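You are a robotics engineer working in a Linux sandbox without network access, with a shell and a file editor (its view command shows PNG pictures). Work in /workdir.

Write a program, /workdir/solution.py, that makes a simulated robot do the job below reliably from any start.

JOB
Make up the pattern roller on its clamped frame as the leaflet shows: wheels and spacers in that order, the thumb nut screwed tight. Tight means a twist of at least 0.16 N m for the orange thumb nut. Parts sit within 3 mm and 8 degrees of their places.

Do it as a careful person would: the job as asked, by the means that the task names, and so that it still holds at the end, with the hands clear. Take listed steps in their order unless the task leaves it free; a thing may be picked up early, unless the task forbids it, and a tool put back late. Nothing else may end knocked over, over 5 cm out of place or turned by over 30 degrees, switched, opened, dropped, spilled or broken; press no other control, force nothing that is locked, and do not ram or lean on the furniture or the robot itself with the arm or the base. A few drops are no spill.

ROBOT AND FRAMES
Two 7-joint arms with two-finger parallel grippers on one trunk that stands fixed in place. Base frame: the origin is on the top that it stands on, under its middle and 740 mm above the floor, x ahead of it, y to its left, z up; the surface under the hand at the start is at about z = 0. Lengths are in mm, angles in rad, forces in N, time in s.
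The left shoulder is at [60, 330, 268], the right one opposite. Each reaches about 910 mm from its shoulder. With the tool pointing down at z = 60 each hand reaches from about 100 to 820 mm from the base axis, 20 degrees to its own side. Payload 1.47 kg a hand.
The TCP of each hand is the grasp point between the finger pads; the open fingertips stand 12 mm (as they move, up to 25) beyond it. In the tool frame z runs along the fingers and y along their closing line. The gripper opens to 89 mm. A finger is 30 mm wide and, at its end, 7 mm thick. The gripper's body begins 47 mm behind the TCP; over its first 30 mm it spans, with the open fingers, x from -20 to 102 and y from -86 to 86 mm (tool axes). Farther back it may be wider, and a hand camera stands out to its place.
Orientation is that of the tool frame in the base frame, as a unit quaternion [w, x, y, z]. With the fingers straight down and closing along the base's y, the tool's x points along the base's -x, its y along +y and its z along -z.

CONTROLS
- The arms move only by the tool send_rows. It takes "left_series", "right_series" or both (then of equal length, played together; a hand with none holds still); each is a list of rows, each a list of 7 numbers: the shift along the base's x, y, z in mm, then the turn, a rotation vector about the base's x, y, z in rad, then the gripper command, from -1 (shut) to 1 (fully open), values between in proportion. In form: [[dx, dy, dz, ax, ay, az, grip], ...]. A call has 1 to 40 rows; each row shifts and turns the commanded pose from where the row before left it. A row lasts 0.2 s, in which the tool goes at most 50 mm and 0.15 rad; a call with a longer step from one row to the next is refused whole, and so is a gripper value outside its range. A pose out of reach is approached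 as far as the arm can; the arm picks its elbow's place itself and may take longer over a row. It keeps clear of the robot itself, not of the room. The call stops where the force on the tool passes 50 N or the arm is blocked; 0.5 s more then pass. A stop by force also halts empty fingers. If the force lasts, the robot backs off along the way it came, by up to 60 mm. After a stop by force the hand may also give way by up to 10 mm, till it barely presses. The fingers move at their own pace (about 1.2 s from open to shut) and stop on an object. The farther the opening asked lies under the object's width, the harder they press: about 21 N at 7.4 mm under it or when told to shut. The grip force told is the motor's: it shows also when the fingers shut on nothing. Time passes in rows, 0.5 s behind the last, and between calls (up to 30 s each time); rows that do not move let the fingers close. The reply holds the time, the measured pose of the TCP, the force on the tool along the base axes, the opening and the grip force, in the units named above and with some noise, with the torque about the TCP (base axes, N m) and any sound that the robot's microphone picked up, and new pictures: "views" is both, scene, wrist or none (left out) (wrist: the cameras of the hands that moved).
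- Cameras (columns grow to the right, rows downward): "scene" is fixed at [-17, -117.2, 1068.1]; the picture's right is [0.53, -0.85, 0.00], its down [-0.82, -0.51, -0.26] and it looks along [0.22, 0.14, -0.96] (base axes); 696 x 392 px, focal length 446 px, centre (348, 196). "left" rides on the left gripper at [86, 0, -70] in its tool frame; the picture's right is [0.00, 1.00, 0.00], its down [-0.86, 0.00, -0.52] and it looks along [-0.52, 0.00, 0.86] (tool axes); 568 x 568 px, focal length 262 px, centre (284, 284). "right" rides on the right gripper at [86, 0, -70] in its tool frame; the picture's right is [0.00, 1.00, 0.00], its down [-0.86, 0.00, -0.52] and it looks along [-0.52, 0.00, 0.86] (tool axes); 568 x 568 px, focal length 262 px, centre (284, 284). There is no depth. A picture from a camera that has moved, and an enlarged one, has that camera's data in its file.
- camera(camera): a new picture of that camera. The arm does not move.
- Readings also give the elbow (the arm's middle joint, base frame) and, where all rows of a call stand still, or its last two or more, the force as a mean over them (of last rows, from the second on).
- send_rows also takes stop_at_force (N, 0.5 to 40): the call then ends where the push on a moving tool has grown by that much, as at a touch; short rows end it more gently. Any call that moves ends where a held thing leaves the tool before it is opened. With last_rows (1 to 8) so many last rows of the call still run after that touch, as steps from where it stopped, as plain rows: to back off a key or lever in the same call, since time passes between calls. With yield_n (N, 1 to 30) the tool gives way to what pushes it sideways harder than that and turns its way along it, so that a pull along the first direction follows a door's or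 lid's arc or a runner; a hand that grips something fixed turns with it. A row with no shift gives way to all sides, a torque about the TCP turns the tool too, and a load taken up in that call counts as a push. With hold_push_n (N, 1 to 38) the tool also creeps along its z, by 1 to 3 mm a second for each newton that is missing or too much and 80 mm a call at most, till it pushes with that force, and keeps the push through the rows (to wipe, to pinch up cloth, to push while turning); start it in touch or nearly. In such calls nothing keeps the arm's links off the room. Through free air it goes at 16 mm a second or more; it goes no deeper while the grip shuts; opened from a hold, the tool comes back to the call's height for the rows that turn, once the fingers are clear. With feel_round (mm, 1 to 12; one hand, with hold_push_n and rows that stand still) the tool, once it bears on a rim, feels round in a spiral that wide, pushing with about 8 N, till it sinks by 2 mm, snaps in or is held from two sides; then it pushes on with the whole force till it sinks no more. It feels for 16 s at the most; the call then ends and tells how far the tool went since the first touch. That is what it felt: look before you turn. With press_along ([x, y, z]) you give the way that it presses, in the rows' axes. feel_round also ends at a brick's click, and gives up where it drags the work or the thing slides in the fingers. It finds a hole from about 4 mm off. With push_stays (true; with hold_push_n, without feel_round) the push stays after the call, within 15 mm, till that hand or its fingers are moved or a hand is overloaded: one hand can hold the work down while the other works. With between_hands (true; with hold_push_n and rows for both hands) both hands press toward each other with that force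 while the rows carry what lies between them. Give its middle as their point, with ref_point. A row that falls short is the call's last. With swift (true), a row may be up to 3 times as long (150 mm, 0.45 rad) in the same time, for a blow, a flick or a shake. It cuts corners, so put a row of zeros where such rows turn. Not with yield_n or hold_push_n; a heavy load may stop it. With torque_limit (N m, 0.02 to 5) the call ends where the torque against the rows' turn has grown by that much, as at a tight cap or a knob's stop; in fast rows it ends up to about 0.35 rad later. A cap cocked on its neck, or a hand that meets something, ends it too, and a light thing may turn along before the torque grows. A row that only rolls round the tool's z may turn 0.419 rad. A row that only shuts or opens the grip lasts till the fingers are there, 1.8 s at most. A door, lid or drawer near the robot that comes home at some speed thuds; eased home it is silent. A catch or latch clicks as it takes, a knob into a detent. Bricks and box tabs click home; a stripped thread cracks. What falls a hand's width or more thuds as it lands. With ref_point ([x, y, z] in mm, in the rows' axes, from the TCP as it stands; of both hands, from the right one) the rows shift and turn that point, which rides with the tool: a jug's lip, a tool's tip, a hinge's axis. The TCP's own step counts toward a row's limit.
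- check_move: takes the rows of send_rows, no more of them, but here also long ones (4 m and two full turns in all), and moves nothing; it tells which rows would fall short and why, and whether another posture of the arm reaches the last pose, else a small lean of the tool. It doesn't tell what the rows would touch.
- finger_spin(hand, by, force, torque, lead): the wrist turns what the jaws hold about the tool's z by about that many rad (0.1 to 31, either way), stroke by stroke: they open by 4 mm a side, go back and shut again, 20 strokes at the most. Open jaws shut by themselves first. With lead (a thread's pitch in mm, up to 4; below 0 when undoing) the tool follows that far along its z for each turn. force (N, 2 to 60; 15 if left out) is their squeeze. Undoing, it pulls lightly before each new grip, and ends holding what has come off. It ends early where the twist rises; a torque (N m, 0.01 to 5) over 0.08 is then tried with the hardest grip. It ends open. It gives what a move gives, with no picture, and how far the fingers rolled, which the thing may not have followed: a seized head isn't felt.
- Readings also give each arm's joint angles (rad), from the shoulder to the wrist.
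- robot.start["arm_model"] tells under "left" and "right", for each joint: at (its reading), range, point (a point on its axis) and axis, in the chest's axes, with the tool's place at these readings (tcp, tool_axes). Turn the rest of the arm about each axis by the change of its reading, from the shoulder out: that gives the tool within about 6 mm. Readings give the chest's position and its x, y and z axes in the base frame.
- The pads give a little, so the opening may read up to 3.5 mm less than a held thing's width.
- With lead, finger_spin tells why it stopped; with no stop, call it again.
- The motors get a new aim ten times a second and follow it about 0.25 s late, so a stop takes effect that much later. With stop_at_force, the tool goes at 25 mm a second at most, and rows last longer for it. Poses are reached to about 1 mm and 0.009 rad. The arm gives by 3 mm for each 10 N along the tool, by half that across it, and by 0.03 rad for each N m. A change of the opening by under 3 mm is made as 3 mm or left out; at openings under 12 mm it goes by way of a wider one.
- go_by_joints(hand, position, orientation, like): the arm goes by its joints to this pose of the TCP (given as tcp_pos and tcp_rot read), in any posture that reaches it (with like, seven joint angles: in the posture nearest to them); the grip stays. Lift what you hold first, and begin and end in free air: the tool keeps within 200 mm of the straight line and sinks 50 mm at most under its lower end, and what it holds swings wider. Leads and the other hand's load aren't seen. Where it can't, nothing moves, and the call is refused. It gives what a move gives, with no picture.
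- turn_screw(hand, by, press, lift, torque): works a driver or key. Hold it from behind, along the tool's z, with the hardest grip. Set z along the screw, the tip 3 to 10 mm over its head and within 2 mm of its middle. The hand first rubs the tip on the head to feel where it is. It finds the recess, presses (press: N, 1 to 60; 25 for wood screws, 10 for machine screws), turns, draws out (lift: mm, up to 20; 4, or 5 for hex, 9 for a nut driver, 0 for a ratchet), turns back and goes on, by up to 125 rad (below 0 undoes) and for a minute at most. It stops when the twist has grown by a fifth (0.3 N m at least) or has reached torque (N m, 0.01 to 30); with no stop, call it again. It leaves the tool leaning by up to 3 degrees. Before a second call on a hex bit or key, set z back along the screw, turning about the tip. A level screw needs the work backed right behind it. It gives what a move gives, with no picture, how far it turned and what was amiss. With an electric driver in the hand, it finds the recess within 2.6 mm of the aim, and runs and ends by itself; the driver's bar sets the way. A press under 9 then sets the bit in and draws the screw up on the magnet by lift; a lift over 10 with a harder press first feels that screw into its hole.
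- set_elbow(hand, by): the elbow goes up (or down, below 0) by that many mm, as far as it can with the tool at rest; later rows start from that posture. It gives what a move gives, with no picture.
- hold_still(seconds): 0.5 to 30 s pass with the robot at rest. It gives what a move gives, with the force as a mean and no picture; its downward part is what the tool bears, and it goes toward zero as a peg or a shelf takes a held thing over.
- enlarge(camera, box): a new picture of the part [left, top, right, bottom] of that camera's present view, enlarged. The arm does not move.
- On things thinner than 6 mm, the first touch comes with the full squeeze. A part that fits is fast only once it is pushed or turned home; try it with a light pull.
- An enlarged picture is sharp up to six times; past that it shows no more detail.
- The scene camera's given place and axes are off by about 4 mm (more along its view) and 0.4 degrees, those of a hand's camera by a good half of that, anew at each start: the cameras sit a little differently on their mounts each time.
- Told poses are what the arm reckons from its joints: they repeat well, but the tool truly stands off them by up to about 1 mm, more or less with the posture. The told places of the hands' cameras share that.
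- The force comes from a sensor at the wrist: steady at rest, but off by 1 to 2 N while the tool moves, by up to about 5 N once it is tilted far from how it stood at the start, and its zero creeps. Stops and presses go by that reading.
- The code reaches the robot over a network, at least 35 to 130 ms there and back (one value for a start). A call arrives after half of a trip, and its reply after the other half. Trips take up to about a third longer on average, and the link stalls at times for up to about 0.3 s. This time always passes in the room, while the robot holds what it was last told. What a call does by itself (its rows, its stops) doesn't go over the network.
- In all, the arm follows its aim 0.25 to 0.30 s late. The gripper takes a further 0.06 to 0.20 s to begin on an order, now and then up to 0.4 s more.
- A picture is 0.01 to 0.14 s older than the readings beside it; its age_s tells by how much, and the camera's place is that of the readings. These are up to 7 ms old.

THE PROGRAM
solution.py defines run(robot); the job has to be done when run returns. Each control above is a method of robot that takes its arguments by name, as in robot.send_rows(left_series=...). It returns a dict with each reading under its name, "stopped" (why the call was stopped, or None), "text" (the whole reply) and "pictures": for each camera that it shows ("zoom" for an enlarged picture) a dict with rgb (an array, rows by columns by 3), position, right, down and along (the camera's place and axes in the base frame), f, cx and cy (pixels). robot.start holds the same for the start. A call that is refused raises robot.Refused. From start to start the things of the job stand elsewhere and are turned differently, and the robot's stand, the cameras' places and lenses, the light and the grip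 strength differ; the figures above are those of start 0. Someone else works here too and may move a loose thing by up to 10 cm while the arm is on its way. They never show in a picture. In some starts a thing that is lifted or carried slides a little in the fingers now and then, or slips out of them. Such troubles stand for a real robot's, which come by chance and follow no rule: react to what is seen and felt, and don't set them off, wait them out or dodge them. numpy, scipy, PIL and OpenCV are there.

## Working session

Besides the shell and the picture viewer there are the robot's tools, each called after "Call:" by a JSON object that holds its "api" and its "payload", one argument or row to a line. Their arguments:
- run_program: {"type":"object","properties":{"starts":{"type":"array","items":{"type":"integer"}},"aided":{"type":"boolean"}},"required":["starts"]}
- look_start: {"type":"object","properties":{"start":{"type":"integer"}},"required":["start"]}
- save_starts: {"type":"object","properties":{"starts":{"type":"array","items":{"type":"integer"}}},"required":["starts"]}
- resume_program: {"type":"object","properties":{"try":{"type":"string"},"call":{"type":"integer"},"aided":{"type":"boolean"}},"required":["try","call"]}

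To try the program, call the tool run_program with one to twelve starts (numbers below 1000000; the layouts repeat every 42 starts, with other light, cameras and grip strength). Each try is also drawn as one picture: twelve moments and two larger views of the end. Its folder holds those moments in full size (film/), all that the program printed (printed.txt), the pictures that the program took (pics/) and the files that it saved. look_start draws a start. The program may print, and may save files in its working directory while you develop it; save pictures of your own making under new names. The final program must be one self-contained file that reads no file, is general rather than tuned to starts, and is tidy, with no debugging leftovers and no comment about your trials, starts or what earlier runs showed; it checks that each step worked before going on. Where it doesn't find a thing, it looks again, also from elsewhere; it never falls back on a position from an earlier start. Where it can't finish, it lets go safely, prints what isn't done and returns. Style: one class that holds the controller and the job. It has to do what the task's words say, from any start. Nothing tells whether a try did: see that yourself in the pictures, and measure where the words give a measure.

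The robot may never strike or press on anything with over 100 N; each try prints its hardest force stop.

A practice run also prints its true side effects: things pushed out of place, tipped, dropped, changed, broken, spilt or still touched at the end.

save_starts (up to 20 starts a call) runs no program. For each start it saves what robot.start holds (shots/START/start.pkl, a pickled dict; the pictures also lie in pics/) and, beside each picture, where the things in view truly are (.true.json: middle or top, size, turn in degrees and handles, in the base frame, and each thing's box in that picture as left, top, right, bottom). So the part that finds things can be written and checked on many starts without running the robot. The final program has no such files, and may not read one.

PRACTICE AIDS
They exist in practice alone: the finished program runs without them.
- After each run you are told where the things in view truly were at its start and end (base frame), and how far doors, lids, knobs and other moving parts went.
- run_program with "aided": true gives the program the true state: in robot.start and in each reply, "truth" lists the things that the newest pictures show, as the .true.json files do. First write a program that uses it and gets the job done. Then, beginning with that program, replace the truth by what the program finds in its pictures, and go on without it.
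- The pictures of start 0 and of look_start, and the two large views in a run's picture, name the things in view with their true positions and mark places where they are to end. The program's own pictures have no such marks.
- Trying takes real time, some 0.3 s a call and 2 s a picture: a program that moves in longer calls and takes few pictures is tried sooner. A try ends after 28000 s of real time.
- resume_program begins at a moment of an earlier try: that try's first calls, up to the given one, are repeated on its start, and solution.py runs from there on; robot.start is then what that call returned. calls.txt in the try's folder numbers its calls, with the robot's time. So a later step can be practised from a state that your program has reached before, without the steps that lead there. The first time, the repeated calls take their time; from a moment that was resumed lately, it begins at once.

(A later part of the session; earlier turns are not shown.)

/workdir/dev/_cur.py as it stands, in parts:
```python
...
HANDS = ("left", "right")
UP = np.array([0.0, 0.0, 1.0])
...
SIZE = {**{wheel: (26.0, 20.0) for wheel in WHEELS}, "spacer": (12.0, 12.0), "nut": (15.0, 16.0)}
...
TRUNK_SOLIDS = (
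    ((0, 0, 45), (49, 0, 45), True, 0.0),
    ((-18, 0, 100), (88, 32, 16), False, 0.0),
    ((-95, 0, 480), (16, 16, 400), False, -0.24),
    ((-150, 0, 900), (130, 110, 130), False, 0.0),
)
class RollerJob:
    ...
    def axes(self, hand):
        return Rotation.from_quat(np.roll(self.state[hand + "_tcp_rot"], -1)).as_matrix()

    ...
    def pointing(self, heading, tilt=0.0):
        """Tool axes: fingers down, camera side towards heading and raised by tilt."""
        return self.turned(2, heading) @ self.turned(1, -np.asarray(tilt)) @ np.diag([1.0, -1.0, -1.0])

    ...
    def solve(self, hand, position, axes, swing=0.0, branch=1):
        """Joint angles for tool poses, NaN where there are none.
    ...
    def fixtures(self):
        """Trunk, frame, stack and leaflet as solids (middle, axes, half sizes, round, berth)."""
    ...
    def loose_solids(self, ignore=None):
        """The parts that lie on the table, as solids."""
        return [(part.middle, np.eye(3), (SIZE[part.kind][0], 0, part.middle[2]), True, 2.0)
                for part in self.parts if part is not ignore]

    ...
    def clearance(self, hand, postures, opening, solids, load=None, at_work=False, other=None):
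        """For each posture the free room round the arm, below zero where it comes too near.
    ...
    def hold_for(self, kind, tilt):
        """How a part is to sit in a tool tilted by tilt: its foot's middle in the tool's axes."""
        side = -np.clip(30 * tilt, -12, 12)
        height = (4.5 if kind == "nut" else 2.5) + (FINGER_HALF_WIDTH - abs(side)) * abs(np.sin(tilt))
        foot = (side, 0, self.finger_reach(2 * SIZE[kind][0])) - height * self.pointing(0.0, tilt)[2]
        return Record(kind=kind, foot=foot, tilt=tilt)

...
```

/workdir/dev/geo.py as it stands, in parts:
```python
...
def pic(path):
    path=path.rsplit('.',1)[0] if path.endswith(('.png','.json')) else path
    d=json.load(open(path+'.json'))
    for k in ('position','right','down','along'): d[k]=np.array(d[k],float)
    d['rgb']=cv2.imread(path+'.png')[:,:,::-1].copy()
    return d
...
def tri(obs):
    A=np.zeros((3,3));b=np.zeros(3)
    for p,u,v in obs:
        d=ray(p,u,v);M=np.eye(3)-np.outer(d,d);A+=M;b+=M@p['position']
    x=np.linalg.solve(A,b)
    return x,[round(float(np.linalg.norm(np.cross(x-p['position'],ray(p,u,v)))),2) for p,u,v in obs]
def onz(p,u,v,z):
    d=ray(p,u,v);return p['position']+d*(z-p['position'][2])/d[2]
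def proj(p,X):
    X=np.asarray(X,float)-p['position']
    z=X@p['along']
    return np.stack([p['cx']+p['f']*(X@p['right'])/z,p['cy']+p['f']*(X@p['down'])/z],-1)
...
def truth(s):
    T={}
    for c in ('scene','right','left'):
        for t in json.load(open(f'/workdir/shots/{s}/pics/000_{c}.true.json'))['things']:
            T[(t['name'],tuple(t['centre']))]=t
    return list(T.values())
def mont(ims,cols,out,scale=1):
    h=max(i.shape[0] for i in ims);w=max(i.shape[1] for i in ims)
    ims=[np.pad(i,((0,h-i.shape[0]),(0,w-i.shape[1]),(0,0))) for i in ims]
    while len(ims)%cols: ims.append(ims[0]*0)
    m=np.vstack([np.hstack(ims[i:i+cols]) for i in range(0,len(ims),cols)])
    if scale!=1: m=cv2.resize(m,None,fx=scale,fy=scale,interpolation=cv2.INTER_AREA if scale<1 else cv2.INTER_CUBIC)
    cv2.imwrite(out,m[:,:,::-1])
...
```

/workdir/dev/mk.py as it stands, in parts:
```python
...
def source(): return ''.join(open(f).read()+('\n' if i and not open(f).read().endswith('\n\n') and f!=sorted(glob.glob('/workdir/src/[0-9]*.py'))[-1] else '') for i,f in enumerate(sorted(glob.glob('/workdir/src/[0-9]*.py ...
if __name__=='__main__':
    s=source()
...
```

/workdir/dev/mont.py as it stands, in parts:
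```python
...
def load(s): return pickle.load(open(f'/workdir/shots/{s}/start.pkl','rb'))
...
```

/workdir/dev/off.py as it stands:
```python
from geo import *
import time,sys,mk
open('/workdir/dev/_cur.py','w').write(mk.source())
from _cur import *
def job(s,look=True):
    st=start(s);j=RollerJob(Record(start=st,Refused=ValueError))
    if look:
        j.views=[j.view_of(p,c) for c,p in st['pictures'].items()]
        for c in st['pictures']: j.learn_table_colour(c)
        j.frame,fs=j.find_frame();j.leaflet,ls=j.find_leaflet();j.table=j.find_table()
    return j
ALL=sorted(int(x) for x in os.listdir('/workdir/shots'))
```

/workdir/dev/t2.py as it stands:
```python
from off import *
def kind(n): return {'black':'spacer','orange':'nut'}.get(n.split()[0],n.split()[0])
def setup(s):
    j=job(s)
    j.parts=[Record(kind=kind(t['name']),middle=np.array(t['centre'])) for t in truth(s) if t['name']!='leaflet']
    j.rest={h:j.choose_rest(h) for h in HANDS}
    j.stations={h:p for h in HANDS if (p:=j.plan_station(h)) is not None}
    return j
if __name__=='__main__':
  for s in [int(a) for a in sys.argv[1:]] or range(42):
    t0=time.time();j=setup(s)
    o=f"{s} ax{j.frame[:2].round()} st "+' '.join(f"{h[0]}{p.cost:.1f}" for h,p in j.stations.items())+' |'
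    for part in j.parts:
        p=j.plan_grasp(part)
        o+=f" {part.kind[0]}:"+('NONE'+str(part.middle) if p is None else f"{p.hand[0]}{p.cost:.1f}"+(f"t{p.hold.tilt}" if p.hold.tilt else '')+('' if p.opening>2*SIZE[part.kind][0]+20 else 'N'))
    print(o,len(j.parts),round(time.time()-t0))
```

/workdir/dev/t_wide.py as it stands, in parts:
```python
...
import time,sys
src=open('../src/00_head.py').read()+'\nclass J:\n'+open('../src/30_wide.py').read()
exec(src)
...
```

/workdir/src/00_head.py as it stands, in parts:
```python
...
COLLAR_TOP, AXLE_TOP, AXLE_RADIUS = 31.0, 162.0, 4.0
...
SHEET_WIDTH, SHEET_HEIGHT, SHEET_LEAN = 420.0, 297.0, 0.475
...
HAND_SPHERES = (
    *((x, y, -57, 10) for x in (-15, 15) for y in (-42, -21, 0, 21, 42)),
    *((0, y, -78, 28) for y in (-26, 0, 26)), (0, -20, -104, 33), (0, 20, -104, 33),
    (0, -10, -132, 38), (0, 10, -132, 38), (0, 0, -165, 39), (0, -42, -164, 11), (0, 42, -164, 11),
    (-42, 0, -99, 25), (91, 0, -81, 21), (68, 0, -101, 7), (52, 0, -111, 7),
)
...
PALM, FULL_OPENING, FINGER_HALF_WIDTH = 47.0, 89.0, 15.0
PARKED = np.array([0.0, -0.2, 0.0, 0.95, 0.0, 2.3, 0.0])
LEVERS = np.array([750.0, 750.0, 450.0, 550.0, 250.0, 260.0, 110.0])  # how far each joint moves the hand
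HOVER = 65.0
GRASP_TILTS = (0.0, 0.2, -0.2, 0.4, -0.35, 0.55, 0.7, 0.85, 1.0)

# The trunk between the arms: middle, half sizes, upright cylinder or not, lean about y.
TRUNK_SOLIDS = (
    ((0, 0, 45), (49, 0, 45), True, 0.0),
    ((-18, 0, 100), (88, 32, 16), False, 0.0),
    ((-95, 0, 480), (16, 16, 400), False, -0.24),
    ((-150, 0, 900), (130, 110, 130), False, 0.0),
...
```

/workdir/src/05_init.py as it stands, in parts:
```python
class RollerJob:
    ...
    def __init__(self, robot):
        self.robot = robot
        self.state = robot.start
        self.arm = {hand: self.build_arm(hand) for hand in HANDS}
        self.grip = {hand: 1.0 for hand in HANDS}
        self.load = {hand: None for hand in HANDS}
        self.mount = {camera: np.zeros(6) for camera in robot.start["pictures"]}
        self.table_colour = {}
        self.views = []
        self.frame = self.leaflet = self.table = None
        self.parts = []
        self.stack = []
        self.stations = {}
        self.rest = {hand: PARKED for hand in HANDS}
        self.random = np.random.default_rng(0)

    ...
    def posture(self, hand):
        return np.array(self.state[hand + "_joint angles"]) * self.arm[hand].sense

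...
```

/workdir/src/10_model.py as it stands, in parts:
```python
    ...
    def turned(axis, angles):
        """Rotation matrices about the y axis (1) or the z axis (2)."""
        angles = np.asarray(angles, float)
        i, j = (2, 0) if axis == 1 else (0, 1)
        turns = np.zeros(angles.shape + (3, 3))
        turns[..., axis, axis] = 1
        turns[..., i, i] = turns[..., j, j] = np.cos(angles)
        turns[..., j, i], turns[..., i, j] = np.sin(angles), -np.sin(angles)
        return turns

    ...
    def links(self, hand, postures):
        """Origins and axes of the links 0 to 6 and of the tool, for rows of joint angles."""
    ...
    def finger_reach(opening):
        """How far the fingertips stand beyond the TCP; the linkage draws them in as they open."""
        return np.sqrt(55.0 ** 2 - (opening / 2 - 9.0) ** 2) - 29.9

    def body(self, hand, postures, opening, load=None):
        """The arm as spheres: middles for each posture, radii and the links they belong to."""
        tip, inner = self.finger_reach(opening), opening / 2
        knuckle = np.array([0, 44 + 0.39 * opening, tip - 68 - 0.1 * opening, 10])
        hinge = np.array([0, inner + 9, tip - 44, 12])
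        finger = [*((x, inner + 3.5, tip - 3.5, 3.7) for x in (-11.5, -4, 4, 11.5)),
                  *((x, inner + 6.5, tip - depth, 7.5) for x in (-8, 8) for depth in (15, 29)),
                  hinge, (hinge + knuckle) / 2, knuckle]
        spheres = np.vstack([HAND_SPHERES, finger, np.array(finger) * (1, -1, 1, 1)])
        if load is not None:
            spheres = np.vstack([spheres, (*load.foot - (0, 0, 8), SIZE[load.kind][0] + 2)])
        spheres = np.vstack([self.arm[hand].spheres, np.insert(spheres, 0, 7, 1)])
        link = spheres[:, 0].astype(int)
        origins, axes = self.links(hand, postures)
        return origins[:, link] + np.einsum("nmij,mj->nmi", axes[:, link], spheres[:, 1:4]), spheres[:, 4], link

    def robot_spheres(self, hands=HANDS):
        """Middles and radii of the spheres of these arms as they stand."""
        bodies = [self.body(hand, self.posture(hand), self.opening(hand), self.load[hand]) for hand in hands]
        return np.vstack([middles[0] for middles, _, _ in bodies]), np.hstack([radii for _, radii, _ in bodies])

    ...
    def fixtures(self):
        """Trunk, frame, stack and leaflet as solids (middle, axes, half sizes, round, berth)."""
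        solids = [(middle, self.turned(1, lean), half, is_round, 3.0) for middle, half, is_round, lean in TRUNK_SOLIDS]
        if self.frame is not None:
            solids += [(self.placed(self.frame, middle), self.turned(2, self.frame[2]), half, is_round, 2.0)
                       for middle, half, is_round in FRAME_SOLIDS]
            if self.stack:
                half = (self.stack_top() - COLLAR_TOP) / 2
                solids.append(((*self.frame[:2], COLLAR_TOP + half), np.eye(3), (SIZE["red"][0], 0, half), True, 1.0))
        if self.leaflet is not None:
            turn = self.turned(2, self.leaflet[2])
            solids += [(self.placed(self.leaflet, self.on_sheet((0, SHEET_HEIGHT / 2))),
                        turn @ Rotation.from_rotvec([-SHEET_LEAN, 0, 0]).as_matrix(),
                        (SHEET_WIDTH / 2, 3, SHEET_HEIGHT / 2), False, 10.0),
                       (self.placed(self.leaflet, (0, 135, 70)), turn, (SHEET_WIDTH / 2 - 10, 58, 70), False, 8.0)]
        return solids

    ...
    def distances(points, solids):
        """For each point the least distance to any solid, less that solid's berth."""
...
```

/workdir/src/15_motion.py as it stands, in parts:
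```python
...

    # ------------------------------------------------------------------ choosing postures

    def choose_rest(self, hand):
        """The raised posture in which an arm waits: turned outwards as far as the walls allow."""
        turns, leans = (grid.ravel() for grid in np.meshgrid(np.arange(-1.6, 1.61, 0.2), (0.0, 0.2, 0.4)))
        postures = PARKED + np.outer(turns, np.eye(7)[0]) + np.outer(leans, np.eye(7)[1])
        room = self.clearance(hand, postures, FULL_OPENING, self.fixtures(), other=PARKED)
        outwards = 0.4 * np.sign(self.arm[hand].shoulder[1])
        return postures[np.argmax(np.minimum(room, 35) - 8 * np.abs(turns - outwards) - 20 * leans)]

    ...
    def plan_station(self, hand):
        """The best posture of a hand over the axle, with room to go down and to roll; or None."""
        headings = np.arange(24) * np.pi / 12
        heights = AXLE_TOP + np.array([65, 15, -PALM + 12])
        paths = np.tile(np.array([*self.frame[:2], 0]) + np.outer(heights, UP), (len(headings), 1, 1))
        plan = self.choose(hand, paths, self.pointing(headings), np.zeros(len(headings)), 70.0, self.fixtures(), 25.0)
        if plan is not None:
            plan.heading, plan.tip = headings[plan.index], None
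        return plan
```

View /workdir/view/a.png

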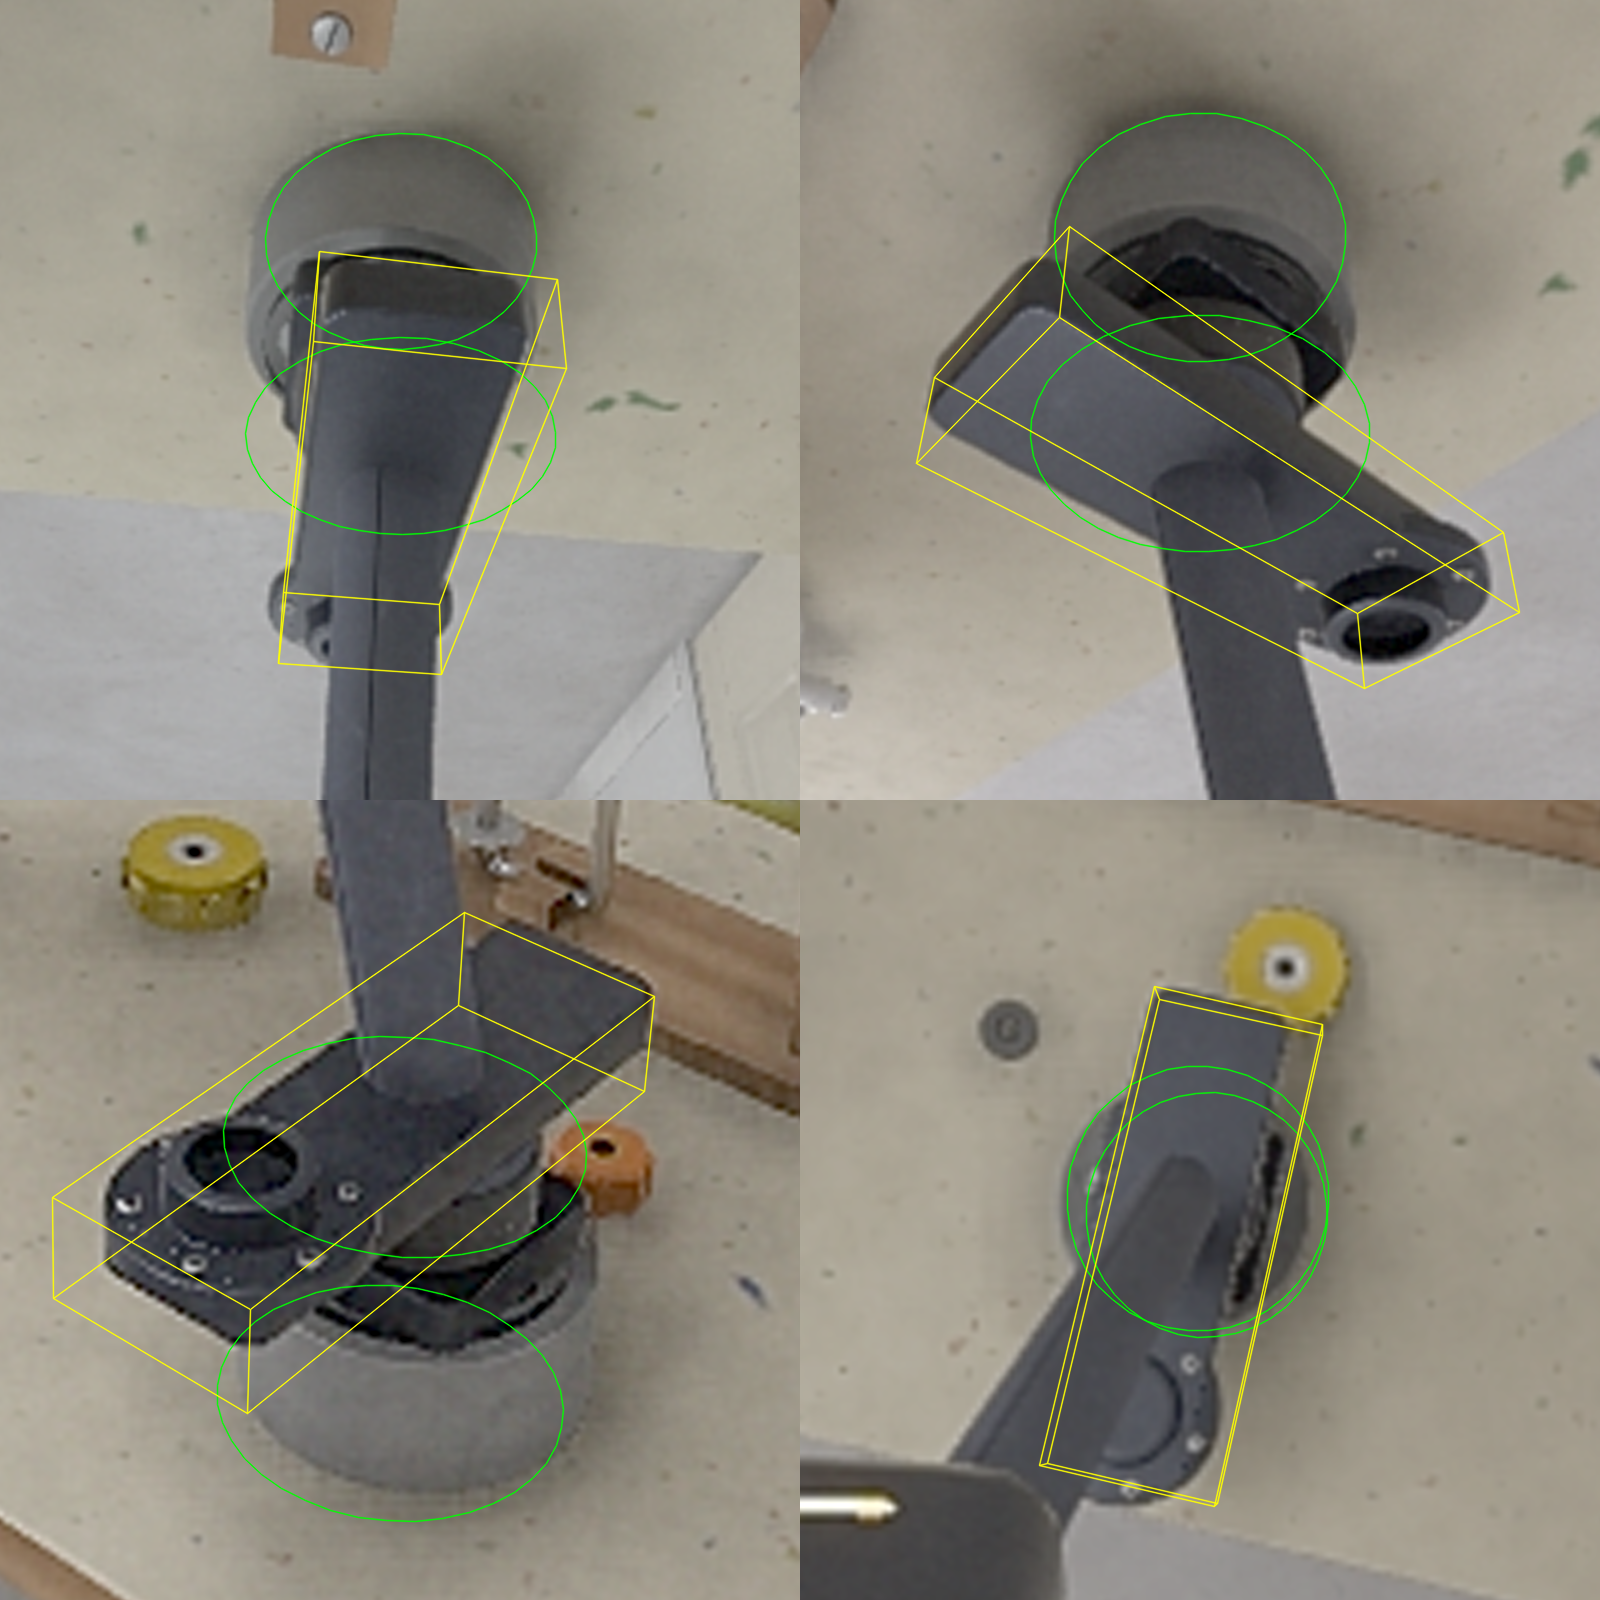

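```bash
cd /workdir/dev; python3 - <<'E'
from geo import *
a=pic('/workdir/runs/008_start37/pics/023_left');b=pic('/workdir/runs/008_start37/pics/030_right')
def px(p,x,y):
    c=(proj(p,[0,0,70])*4).astype(int);return (p,(c[0]-400+x)/4,(c[1]-400+y)/4)
print(tri([px(a,322,312),px(b,232,300)]))
print(tri([px(a,530,335),px(b,122,415)]))
print(tri([px(a,330,258),px(b,230,252)]))
print(tri([px(a,522,280),px(b,132,365)]))
for z in (35,40,45,50): print(z,np.hypot(*onz(*px(a,400,228),z)[:2]),np.hypot(*onz(*px(b,400,205),z)[:2]))
for z in (50,60,70): print(z,np.hypot(*onz(*px(b,385,220),z)[:2]))
E
```

```text
(array([43.04, 22.33, 60.46]), [13.87, 13.87])
(array([ 92.5 , -12.16, 137.46]), [6.45, 6.45])
(array([46.39, 21.12, 41.6 ]), [13.31, 13.31])
(array([ 92.47, -11.06, 120.89]), [6.86, 6.86])
35 40.59174406357675 42.228098746576315
40 44.777656762232326 45.69625685238828
45 48.96360414584388 49.16441519587864
50 53.14957801927267 52.63257373006284
50 48.17638584627311
60 55.26250016946561
70 62.35706226343974
```

```bash
cd /workdir/dev; python3 - <<'E'
from geo import *
a=pic('/workdir/runs/008_start37/pics/023_left');b=pic('/workdir/runs/008_start37/pics/030_right')
def px(p,x,y):
    c=(proj(p,[0,0,70])*4).astype(int);return (p,(c[0]-400+x)/4,(c[1]-400+y)/4)
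print(tri([px(a,530,335),px(b,232,300)]))
print(tri([px(a,322,312),px(b,122,415)]))
print(tri([px(a,522,280),px(b,230,252)]))
print(tri([px(a,330,258),px(b,132,365)]))
E
cat > t3.py <<'E'
from t2 import *
import _cur
_cur.TRUNK_SOLIDS=(((0,0,23),(49,0,23),True,0.),((0,0,65),(40,0,25),True,0.),((5,0,101),(64,27,13),False,0.),((-77,0,106),(34,0,19),True,0.))+_cur.TRUNK_SOLIDS[2:]
for s,k,i in ((17,'nut',0),(39,'yellow',0),(5,'spacer',1),(36,'nut',0),(15,'nut',0),(33,'red',0)):
    j=setup(s);part=[p for p in j.parts if p.kind==k][i]
    solids=j.fixtures()+j.loose_solids(part)
    print(s,k,part.middle)
    for along in (0,1):
      for h in HANDS:
        res=[]
        for tilt in np.arange(-0.5,1.11,0.1):
          for off in (0,-8,8):
            hold=j.hold_for(k,tilt);hold.foot=hold.foot+[off,0,0]
            if abs(hold.foot[0])>13: continue
            hs=np.arange(48)*np.pi/24;axes=j.pointing(hs,tilt)
            ends=part.middle*(1,1,0)-axes@hold.foot
            d=-axes[:,:,2] if along else np.tile(UP,(48,1))
            paths=ends[:,None]+np.array([50,20,0])[None,:,None]*d[:,None]
            for sw in (0,.6,-.6,1.2,-1.2):
                q=j.solve(h,paths,axes[:,None],sw);ok=np.isfinite(q).all((1,2))
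                if ok.any():
                    c=j.clearance(h,q[ok].reshape(-1,7),2*SIZE[k][0]+14,solids,at_work=True,other=j.rest[HANDS[1-HANDS.index(h)]]).reshape(-1,3).min(1)
                    res.append((round(c.max(),1),round(tilt,1),off,round(np.degrees(hs[ok][c.argmax()])),sw))
        res.sort(reverse=True);print('  ',along,h,[tuple(map(float,r)) for r in res[:40:8]])
E
timeout 570 python3 t3.py
```

```text
(array([ 72.02, -23.26, 105.98]), [1.35, 1.35])
(array([ 71.08,  29.6 , 103.88]), [2.15, 2.15])
(array([ 73.53, -21.77,  88.17]), [1.14, 1.14])
(array([71.76, 28.53, 85.59]), [1.63, 1.63])
17 nut [105.   7.   8.]
   0 left [(7.0, 0.5, 8.0, 225.0, 1.2), (4.4, 0.6, 8.0, 240.0, 1.2), (2.0, -0.2, -8.0, 45.0, 0.0), (0.3, 0.2, 8.0, 142.0, 0.0), (-0.2, -0.3, 0.0, 45.0, 0.0)]
   0 right [(7.0, 0.5, 8.0, 225.0, 0.0), (4.5, 1.0, 8.0, 255.0, 0.6), (3.3, -0.4, -8.0, 52.0, 0.0), (2.0, -0.2, -8.0, 45.0, -0.6), (-0.1, 0.6, 8.0, 120.0, -1.2)]
   1 left [(7.5, 0.5, 8.0, 240.0, 1.2), (2.0, -0.2, -8.0, 45.0, 0.0), (0.3, 0.2, 8.0, 142.0, 0.0), (-0.2, -0.3, 0.0, 45.0, -0.6), (-0.7, 0.3, 8.0, 232.0, 0.6)]
   1 right [(8.3, 1.0, 8.0, 255.0, 0.6), (4.0, 0.6, 8.0, 248.0, 0.6), (2.0, -0.2, -8.0, 45.0, -0.6), (0.3, 0.2, 8.0, 142.0, 0.0), (-0.3, 0.3, 8.0, 135.0, 0.0)]
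39 yellow [104. -17.  10.]
   0 left [(6.0, 0.5, 8.0, 128.0, -0.6), (1.8, 0.4, 8.0, 210.0, 0.0), (1.4, 0.9, 8.0, 232.0, 0.0), (1.1, -0.3, -8.0, 38.0, 0.0), (-0.1, 0.5, 8.0, 225.0, 1.2)]
   0 right [(5.9, 0.5, 8.0, 128.0, 0.6), (1.8, 0.4, 8.0, 210.0, 0.6), (1.1, 0.3, 8.0, 218.0, 0.0), (0.2, 0.7, 8.0, 232.0, 0.6), (-0.2, 0.9, 8.0, 240.0, 0.6)]
   1 left [(7.4, 0.5, 8.0, 105.0, -0.6), (3.7, 0.4, 8.0, 112.0, 0.0), (3.2, -0.3, -8.0, 38.0, -0.6), (1.5, 0.3, 0.0, 210.0, -0.6), (1.0, -0.2, -8.0, 300.0, 0.0)]
   1 right [(8.6, 1.0, 8.0, 255.0, 0.6), (3.4, -0.4, -8.0, 38.0, 0.0), (2.7, 0.9, 8.0, 248.0, 0.0), (2.3, 0.8, 8.0, 255.0, 0.6), (1.1, 0.2, 8.0, 210.0, 0.0)]
5 spacer [273. 256.   6.]
   0 left [(0.4, -0.0, 8.0, 307.0, -0.6), (-3.9, -0.0, 8.0, 300.0, 0.6), (-5.0, -0.0, -8.0, 112.0, -0.6), (-6.8, 0.8, 8.0, 270.0, 0.0), (-7.6, -0.2, -8.0, 98.0, -0.6)]
   0 right [(0.4, -0.0, 8.0, 307.0, 0.6), (-2.1, 0.1, 8.0, 307.0, 0.0), (-4.4, -0.3, 0.0, 135.0, 0.6), (-5.4, 0.3, 0.0, 300.0, 0.0), (-6.1, 0.3, 0.0, 345.0, 0.6)]
   1 left [(0.4, -0.0, 8.0, 307.0, -0.6), (-3.9, -0.0, 8.0, 300.0, 0.6), (-4.7, -0.0, 0.0, 315.0, -0.6), (-6.6, 0.9, 8.0, 270.0, 0.6), (-7.6, 0.2, 8.0, 278.0, -0.6)]
   1 right [(0.4, -0.0, 8.0, 307.0, 0.6), (-2.4, -0.1, -8.0, 128.0, 0.0), (-4.7, -0.0, 0.0, 315.0, 0.0), (-5.6, 0.3, 8.0, 300.0, 0.0), (-6.9, 0.4, 8.0, 292.0, 0.0)]
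36 nut [ 212. -334.    8.]
   0 left [(4.0, -0.1, 0.0, 15.0, 0.0), (-6.8, 0.1, -8.0, 225.0, 0.0), (-10.7, -0.2, -8.0, 15.0, 0.0), (-12.8, 1.0, 8.0, 292.0, -0.6), (-15.3, 0.8, 8.0, 300.0, 0.6)]
   0 right [(15.3, 0.8, 8.0, 75.0, -1.2), (10.7, 0.7, 8.0, 90.0, -0.6), (4.4, 1.1, 8.0, 112.0, -0.6), (-1.0, 0.6, 8.0, 128.0, 0.6), (-10.1, -0.3, 0.0, 15.0, 0.6)]
   1 left [(3.7, -0.1, 0.0, 15.0, 0.0), (-7.3, 1.0, 8.0, 307.0, 1.2), (-10.8, 0.2, 0.0, 315.0, -0.6), (-13.3, 0.3, 8.0, 300.0, -0.6), (-15.2, 0.9, 8.0, 292.0, -0.6)]
   1 right [(25.8, 0.8, 8.0, 75.0, -1.2), (16.9, 1.0, 8.0, 90.0, 0.0), (6.3, 0.5, 8.0, 112.0, -0.6), (2.7, 0.6, 8.0, 128.0, 0.6), (-4.1, 0.4, 8.0, 120.0, 0.0)]
15 nut [ 200. -285.    8.]
   0 left [(3.3, 0.8, 8.0, 300.0, 1.2), (1.7, 0.7, 8.0, 292.0, 1.2), (-1.6, 0.5, 8.0, 292.0, -0.6), (-3.4, 0.9, 8.0, 307.0, 1.2), (-5.8, -0.4, -8.0, 112.0, -0.6)]
   0 right [(8.1, 1.0, 8.0, 315.0, 0.6), (-1.8, 0.9, 8.0, 285.0, 0.6), (-6.4, 0.6, 8.0, 285.0, 1.2), (-13.7, 0.8, 8.0, 105.0, -0.6), (-18.5, 0.6, 8.0, 270.0, 0.0)]
   1 left [(5.1, 0.7, 8.0, 315.0, -1.2), (2.7, 0.7, 8.0, 300.0, 0.0), (0.9, 0.5, 8.0, 300.0, -0.6), (-3.1, -0.1, 0.0, 150.0, -0.6), (-4.7, 0.1, 0.0, 322.0, -0.6)]
   1 right [(8.1, 1.0, 8.0, 315.0, 0.6), (1.7, 0.7, 8.0, 292.0, 1.2), (-6.2, 0.9, 8.0, 90.0, -1.2), (-11.3, 0.6, 8.0, 278.0, 0.6), (-19.6, -0.3, -8.0, 22.0, 0.6)]
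33 red [236.  -4.  10.]
   0 left [(4.8, 1.0, 8.0, 158.0, 1.2), (1.8, 0.7, 8.0, 158.0, 0.0), (0.5, 0.6, 8.0, 158.0, -0.6), (-4.1, 0.4, 8.0, 158.0, -0.6), (-6.6, 0.3, 0.0, 180.0, 0.6)]
   0 right [(4.8, 1.0, 8.0, 158.0, 0.0), (2.9, 0.8, 8.0, 158.0, -1.2), (0.5, 0.6, 8.0, 158.0, -0.6), (-1.2, -0.5, -8.0, 338.0, 0.0), (-6.6, -0.4, -8.0, 352.0, 0.6)]
   1 left [(4.9, 1.0, 8.0, 158.0, 0.0), (2.9, 0.8, 8.0, 158.0, 0.6), (0.6, -0.5, -8.0, 330.0, 0.0), (-2.9, 0.6, 8.0, 135.0, 0.6), (-6.6, 0.3, 0.0, 180.0, 0.0)]
   1 right [(4.9, 1.0, 8.0, 158.0, 0.0), (3.4, 0.8, 8.0, 150.0, -1.2), (1.4, 1.1, 8.0, 142.0, -0.6), (0.2, 0.5, 8.0, 150.0, -0.6), (-6.6, -0.4, -8.0, 352.0, 0.6)]
```

```bash
cd /workdir; python3 - <<'E'
p='src/00_head.py';s=open(p).read()
s=s.replace('''    ((0, 0, 45), (49, 0, 45), True, 0.0),
    ((-18, 0, 100), (88, 32, 16), False, 0.0),
''','''    ((0, 0, 23), (49, 0, 23), True, 0.0),
    ((0, 0, 65), (42, 0, 22), True, 0.0),
    ((5, 0, 97), (66, 27, 11), False, 0.0),
    ((-77, 0, 105), (34, 0, 19), True, 0.0),
''')
s=s.replace('''HOVER = 65.0
GRASP_TILTS = (0.0, 0.2, -0.2, 0.4, -0.35, 0.55, 0.7, 0.85, 1.0)
''','')
open(p,'w').write(s)
p='src/10_model.py';s=open(p).read()
a=s.index('    def body(');b=s.index('    def robot_spheres')
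s=s[:a]+'''    def hand_spheres(self, opening, load=None):
        """The hand, its fingers and what they hold as spheres (x, y, z, radius) in the tool's axes."""
        tip, inner = self.finger_reach(opening), opening / 2
        knuckle = np.array([0, 44 + 0.39 * opening, tip - 68 - 0.1 * opening, 10])
        hinge = np.array([0, inner + 9, tip - 44, 12])
        finger = [*((x, inner + 3.5, tip - 3.5, 3.7) for x in (-11.5, -4, 4, 11.5)),
                  *((x, inner + 6.5, tip - depth, 7.5) for x in (-8, 8) for depth in (15, 29)),
                  hinge, (hinge + knuckle) / 2, knuckle]
        held = [] if load is None else [(*load.foot - (0, 0, 8), SIZE[load.kind][0] + 2)]
        return np.vstack([HAND_SPHERES, finger, np.array(finger) * (1, -1, 1, 1), *held])

    def body(self, hand, postures, opening, load=None):
        """The arm as spheres: middles for each posture, radii and the links they belong to."""
        spheres = np.vstack([self.arm[hand].spheres, np.insert(self.hand_spheres(opening, load), 0, 7, 1)])
        link = spheres[:, 0].astype(int)
        origins, axes = self.links(hand, postures)
        return origins[:, link] + np.einsum("nmij,mj->nmi", axes[:, link], spheres[:, 1:4]), spheres[:, 4], link

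'''+s[b:]
s=s.replace('''        """Rotation matrices about the y axis (1) or the z axis (2)."""
        angles = np.asarray(angles, float)
        i, j = (2, 0) if axis == 1 else (0, 1)
''','''        """Rotation matrices about the x (0), y (1) or z axis (2)."""
        angles = np.asarray(angles, float)
        i, j = (axis + 1) % 3, (axis + 2) % 3
''')
s=s.replace("turn @ Rotation.from_rotvec([-SHEET_LEAN, 0, 0]).as_matrix(),\n                        (SHEET","turn @ self.turned(0, -SHEET_LEAN),\n                        (SHEET")
open(p,'w').write(s)
p='src/15_motion.py';s=open(p).read()
a=s.index('    # ------------------------------------------------------------------ choosing')
open(p,'w').write(s[:a].rstrip()+'\n')
E
cat > src/20_plans.py <<'E'
    # ------------------------------------------------------------------ choosing postures

    def choose_rest(self, hand):
        """The raised posture in which an arm waits: turned outwards as far as the walls allow."""
        turns, leans = (grid.ravel() for grid in np.meshgrid(np.arange(-1.6, 1.61, 0.2), (0.0, 0.2, 0.4)))
        postures = PARKED + np.outer(turns, np.eye(7)[0]) + np.outer(leans, np.eye(7)[1])
        room = self.clearance(hand, postures, FULL_OPENING, self.fixtures(), other=PARKED)
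        outwards = 0.4 * np.sign(self.arm[hand].shoulder[1])
        return postures[np.argmax(np.minimum(room, 35) - 8 * np.abs(turns - outwards) - 20 * leans)]

    @staticmethod
    def crowding(free, room):
        """The cost of paths with so much clearance at their points; the first point needs more."""
        least = np.minimum(free.min(1), free[:, 0] - 8)
        return np.where(least > -3, 3 * np.maximum(1 - least / room, 0) ** 2, np.inf)

    def choose(self, hand, paths, axes, costs, opening, solids, room=12.0):
        """The best of several straight tool paths, with the postures along it; None if none will do.

        paths holds a few points for each candidate, axes its tool axes and costs what speaks
        against it.  Less than room round the arm costs extra.
        """
        swings = (0, 0.3, -0.3, 0.6, -0.6, 0.9, -0.9, 1.3, -1.3, 1.7, -1.7, 2.2, -2.2)
        spheres = self.hand_spheres(opening)
        middles = paths[:, :, None] + (spheres[:, :3] @ axes.transpose(0, 2, 1))[:, None]
        crowded = self.crowding((self.distances(middles, solids) - spheres[:, 3]).min(2), room)
        index, swing, branch = (grid.ravel() for grid in np.meshgrid(
            np.flatnonzero(np.isfinite(crowded + costs)), swings, (1, -1)))
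        reached = np.isfinite(self.solve(hand, paths[index, -1], axes[index], swing, branch)[:, 0])
        index, swing, branch = index[reached], swing[reached], branch[reached]
        postures = self.solve(hand, paths[index], axes[index, None], swing[:, None], branch[:, None])
        limits = self.arm[hand].limits
        slack = np.minimum(postures - limits[:, 0], limits[:, 1] - postures).min(1)
        costs = (costs[index] + 0.5 * np.abs(swing) + 0.5 * (branch < 0) + 2 * np.maximum(0.35 - slack, 0).sum(1)
                 + 3 * np.maximum(0.8 - postures[..., 3], 0).max(1) + np.ptp(postures, axis=1).max(1) ** 2
                 + 0.05 * np.abs(postures[:, 0] - self.posture(hand)).sum(1))
        bounds = costs + crowded[index]
        order = np.argsort(bounds)[:min(np.isfinite(bounds).sum(), 2400)]
        other, best = self.rest[HANDS[1 - HANDS.index(hand)]], None
        for first in range(0, len(order), 40):
            batch = order[first:first + 40]
            if best is not None and bounds[batch[0]] > best.cost:
                break
            free = self.clearance(hand, postures[batch].reshape(-1, 7), opening, solids, at_work=True, other=other)
            totals = costs[batch] + self.crowding(free.reshape(len(batch), -1), room)
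            pick = batch[np.argmin(totals)]
            if totals.min() < (np.inf if best is None else best.cost):
                best = Record(hand=hand, cost=totals.min(), index=index[pick], axes=axes[index[pick]],
                              path=paths[index[pick]], postures=postures[pick], opening=opening)
        return best

    def grasps(self, kind, plain):
        """Ways of taking a part that lies flat: plain ones from straight above, or slanted ones.

        For each: the tool's axes, the middle of the part's underside in these axes, the way from
        the grasp back to where the approach begins, and what speaks against it.
        """
        radius, height = SIZE[kind]
        if plain:
            heading = np.arange(48) * np.pi / 24
            tilt, lean, side, slant = np.zeros((4, len(heading)))
            gap, length = tilt + (4.5 if kind == "nut" else 2.5), tilt + 65
        else:
            heading, tilt, lean, side, slant, gap, length = self.random.uniform(
                (0, -0.55, -0.3, -12, -1, -4, 20), (2 * np.pi, 1.1, 0.3, 12, 2, height - 6, 150), (9000, 7)).T
            lean = np.sign(lean) * np.maximum(np.abs(lean) - 0.1, 0)
            slant, gap, length = np.clip(slant, 0, 1), np.maximum(gap, 2.5), np.maximum(length, 60)
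        axes = self.pointing(heading, tilt) @ self.turned(0, lean)
        up = axes[:, 2]
        crossing = gap + FINGER_HALF_WIDTH * np.abs(up[:, 0]) + side * up[:, 0] + (radius + 12) * np.abs(up[:, 1])
        feet = np.outer(side, (1, 0, 0)) + self.finger_reach(2 * radius) * UP - crossing[:, None] * up
        depth = height - crossing - radius * np.abs(up[:, 1])
        back = length[:, None] * (np.outer(1 - slant, UP) - slant[:, None] * axes[:, :, 2])
        costs = np.abs(tilt) + 5 * np.abs(lean) + 0.3 * np.maximum(8 - depth, 0) + 0.002 * length
        usable = depth > 4
        return axes[usable], feet[usable], back[usable], costs[usable]

    def plan_reach(self, hand, place, grasps, opening, solids):
        """The best of these grasps for a hand at a place on the table."""
        axes, feet, back, costs = grasps
        ends = place - np.einsum("nij,nj->ni", axes, feet)
        paths = ends[:, None] + back[:, None] * np.array([[1.0], [0.7], [0.4], [0.15], [0.0]])
        for failed in self.failures:
            if failed.hand == hand and np.linalg.norm(failed.place - place) < 15:
                costs = costs + 6 * np.exp(-np.sum((axes - failed.axes) ** 2, (1, 2)) / 0.2)
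        near = [solid for solid in solids if self.distances(place[None], [solid])[0] < 700]
        plan = self.choose(hand, paths, axes, costs, opening, near)
        if plan is not None:
            plan.place, plan.foot = place, feet[plan.index]
        return plan

    def plan_grasp(self, part, slanted_too=True):
        """The best way to take a part; plain, with a hand that reaches the axle, if possible."""
        solids = self.fixtures() + self.loose_solids(part)
        best = None
        for plain, spare, extra in ((True, 26, 0.0), (True, 14, 0.8), (False, 14, 2.5)):
            if (best is not None and best.total < extra + 1.2) or not (plain or slanted_too):
                break
            grasps = self.grasps(part.kind, plain)
            for hand in HANDS:
                plan = self.plan_reach(hand, part.middle - (0, 0, SIZE[part.kind][1] / 2), grasps,
                                       2 * SIZE[part.kind][0] + spare, solids)
                if plan is not None:
                    plan.direct = plain and hand in self.stations
                    plan.total = plan.cost + (extra + self.stations[hand].cost if plan.direct else 2.5 + 1.0)
                    best = plan if best is None or plan.total < best.total else best
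        return best

    def plan_station(self, hand):
        """The best posture of a hand over the axle, with room to go down and to roll; or None."""
        headings = np.arange(24) * np.pi / 12
        heights = AXLE_TOP + np.array([65, 15, -PALM + 12])
        paths = np.tile(np.array([*self.frame[:2], 0]) + np.outer(heights, UP), (len(headings), 1, 1))
        plan = self.choose(hand, paths, self.pointing(headings), np.zeros(len(headings)), 70.0, self.fixtures(), 25.0)
        if plan is not None:
            plan.heading, plan.tip = headings[plan.index], None
        return plan
E
sed -i 's/        self.stations = {}/        self.stations = {}\n        self.failures = []/' src/05_init.py
cat > dev/t2.py <<'E'
from off import *
def kind(n): return {'black':'spacer','orange':'nut'}.get(n.split()[0],n.split()[0])
def setup(s):
    j=job(s)
    j.parts=[Record(kind=kind(t['name']),middle=np.array(t['centre'])) for t in truth(s) if t['name']!='leaflet']
    j.rest={h:j.choose_rest(h) for h in HANDS}
    j.stations={h:p for h in HANDS if (p:=j.plan_station(h)) is not None}
    return j
if __name__=='__main__':
  for s in [int(a) for a in sys.argv[1:]] or range(42):
    t0=time.time();j=setup(s)
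    o=f"{s} st "+' '.join(f"{h[0]}{p.cost:.1f}" for h,p in j.stations.items())+' |'
    for part in j.parts:
        p=j.plan_grasp(part)
        if p is None: o+=f' {part.kind}NONE{part.middle}';continue
        c=j.clearance(p.hand,p.postures,p.opening,j.fixtures()+j.loose_solids(part),at_work=True,other=j.rest[HANDS[1-HANDS.index(p.hand)]]).min()
        if p.cost>1.2 or not p.direct: o+=f" {part.kind}:{p.hand[0]}{p.cost:.1f}c{c:.0f}"+('' if p.direct else f"(t{np.arcsin(p.axes[2,0]):.1f},l{np.arcsin(p.axes[2,1]):.2f})")
    print(o,round(time.time()-t0),flush=True)
E
cd dev; timeout 570 python3 t2.py
```

```text
0 st l1.0 r1.0 | blue:l2.6c22 spacer:r2.5c21 nut:l2.4c5(t-0.1,l0.00) 6
1 st l1.1 r0.9 | spacer:l2.6c23 5
2 st l1.0 r1.4 | spacer:r2.6c13 yellow:l1.8c4 5
3 st l1.0 r1.0 | nut:r2.5c29 2
4 st l0.9 r1.0 | green:l2.5c25 2
5 st l1.1 r0.9 | red:l2.6c22 spacer:r2.5c2(t-0.0,l0.00) 9
6 st l1.0 r1.1 | green:l1.1c13(t-0.5,l0.00) blue:l3.0c35 yellow:l1.4c5 12
7 st l1.1 r0.9 | green:r0.7c15(t-0.2,l0.00) blue:r1.3c5 6
8 st l1.2 r0.9 | nut:l2.6c18 6
9 st l0.9 r0.9 | green:l0.7c37(t-0.3,l0.00) spacer:l1.5c35(t0.7,l-0.01) spacer:l2.6c2 nut:r2.4c2 7
10 st l1.0 r1.4 | spacer:r1.7c8(t-0.5,l0.00) nut:r1.4c40 4
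11 st l1.0 r0.9 | spacer:r1.9c3 spacer:r1.2c37(t0.5,l0.00) 3
12 st l0.9 r1.4 | green:r2.6c12 spacer:l2.0c3 spacer:l1.2c9(t-0.3,l0.00) yellow:r0.8c11(t-0.3,l0.00) 13
13 st l1.7 r0.9 | green:l2.2c19 6
14 st l1.0 r0.9 | green:l0.7c41(t-0.3,l0.00) spacer:l0.5c34(t-0.1,l0.00) 7
15 st l0.9 r1.1 | green:r2.5c23 yellow:l1.5c5 nut:l4.4c-2 8
16 st l0.9 r0.9 | spacer:l1.2c37(t0.5,l0.00) spacer:r1.3c7(t-0.2,l0.00) 6
17 st l1.3 r0.9 | green:l2.3c39 spacer:l2.6c20 red:r2.7c21 yellow:l2.6c12 nut:r1.8c7(t0.5,l0.00) 14
18 st l0.9 r1.2 | spacer:l1.4c5 blue:l1.4c13 3
19 st l1.0 r1.0 | green:l2.1c17 red:r2.6c19 spacer:l2.4c14 spacer:l1.6c10(t-0.2,l0.00) 5
20 st l1.2 r0.9 | green:r2.6c2 spacer:r2.3c15 2
21 st l0.9 r1.0 | spacer:l2.0c4 nut:r2.7c22 8
22 st l0.9 r0.9 | spacer:l1.2c37(t0.5,l0.00) spacer:r1.7c9(t-0.4,l0.00) 6
23 st l0.9 r1.3 | 2
24 st l1.0 r0.9 | blue:l0.9c39(t-0.4,l0.00) 5
25 st l0.9 r1.0 | red:r1.1c25(t-0.5,l0.02) blue:r2.7c35 10
26 st l1.0 r1.0 | spacer:r1.1c9(t-0.2,l0.00) yellow:l2.5c31 nut:r2.9c21 10
27 st l1.0 r1.1 | spacer:r0.7c12(t-0.3,l0.00) 4
28 st l1.8 r3.2 | green:r0.6c17(t-0.1,l0.00) spacer:r0.6c11(t-0.1,l0.00) spacer:l0.5c22(t-0.2,l0.00) nut:r0.8c10(t-0.2,l0.00) 18
29 st l0.9 r1.0 | red:l1.0c12(t-0.4,l0.00) nut:r2.2c19 7
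30 st l1.0 r0.9 | spacer:r1.6c5 blue:l0.4c38(t-0.0,l0.00) nut:r0.6c15(t-0.2,l0.00) 9
31 st l1.0 r0.9 | spacer:l2.5c24 yellow:r1.9c4 2
32 st l1.0 r1.0 | blue:l1.6c4 spacer:l1.8c4 nut:l0.6c13(t0.2,l0.00) 5
33 st l1.4 r0.9 | spacer:r1.2c12(t-0.3,l0.00) red:r1.6c7(t0.6,l0.00) yellow:l2.6c19 16
34 st l1.0 r1.1 | red:l1.7c4 blue:l2.4c27 nut:l1.2c13(t-0.4,l0.00) 7
35 st l1.0 r1.0 | red:r2.6c22 blue:r1.8c4 2
36 st l0.9 r1.0 | spacer:r0.8c12(t-0.3,l0.00) red:l2.1c4 spacer:l1.4c10(t-0.4,l0.00) nut:l2.8c2 11
37 st l3.6 | green:l0.4c38(t0.0,l0.00) spacer:r0.2c35(t0.0,l0.00) red:l0.4c34(t-0.0,l0.00) spacer:r0.2c32(t0.0,l0.00) blue:r0.8c30(t0.4,l0.00) spacer:r0.4c10(t0.0,l0.00) yellow:r0.2c32(t-0.0,l0.00) nut:r0.3c18(t0.0,l0.00) 31
38 st l0.9 r0.9 | blue:l0.6c39(t-0.2,l0.00) yellow:l0.5c11(t-0.1,l0.00) 9
39 st l1.0 r1.0 | spacer:l0.9c10(t-0.1,l0.00) yellow:l1.2c7(t-0.3,l0.00) nut:r2.7c20 9
40 st l1.7 r1.0 | spacer:l2.3c37 spacer:r1.8c8(t0.7,l0.00) 6
41 st l0.9 r1.2 | 2
```

```bash
cd /workdir/dev; python3 - <<'E'
from geo import *
P='/workdir/runs/006_start1/pics/'
ims=[]
for n in ['004_zoom','008_zoom','011_zoom','061_zoom','075_zoom']:
    p=pic(P+n);print(n,p['f'],p['position'])
    c=proj(p,[315,222.7,158]);d=np.linalg.norm(p['position']-[315,222.7,158]);h=int(11*p['f']/d)
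    M=np.float32([[250/h,0,250-250/h*(c[0]-.5)],[0,250/h,250-250/h*(c[1]-.5)]])
    ims.append(cv2.warpAffine(p['rgb'],M,(500,500),flags=cv2.INTER_CUBIC))
mont(ims,3,'/workdir/view/a.png')
E
```

```text
004_zoom 1652.3 [237.3 220.6 322.7]
008_zoom 1652.3 [287.  292.3 322.5]
011_zoom 1652.3 [369.5 271.7 322.8]
061_zoom 675.9 [255.5 219.9 270.4]
075_zoom 1325.8 [ 815.9 1028.8  480.7]
```

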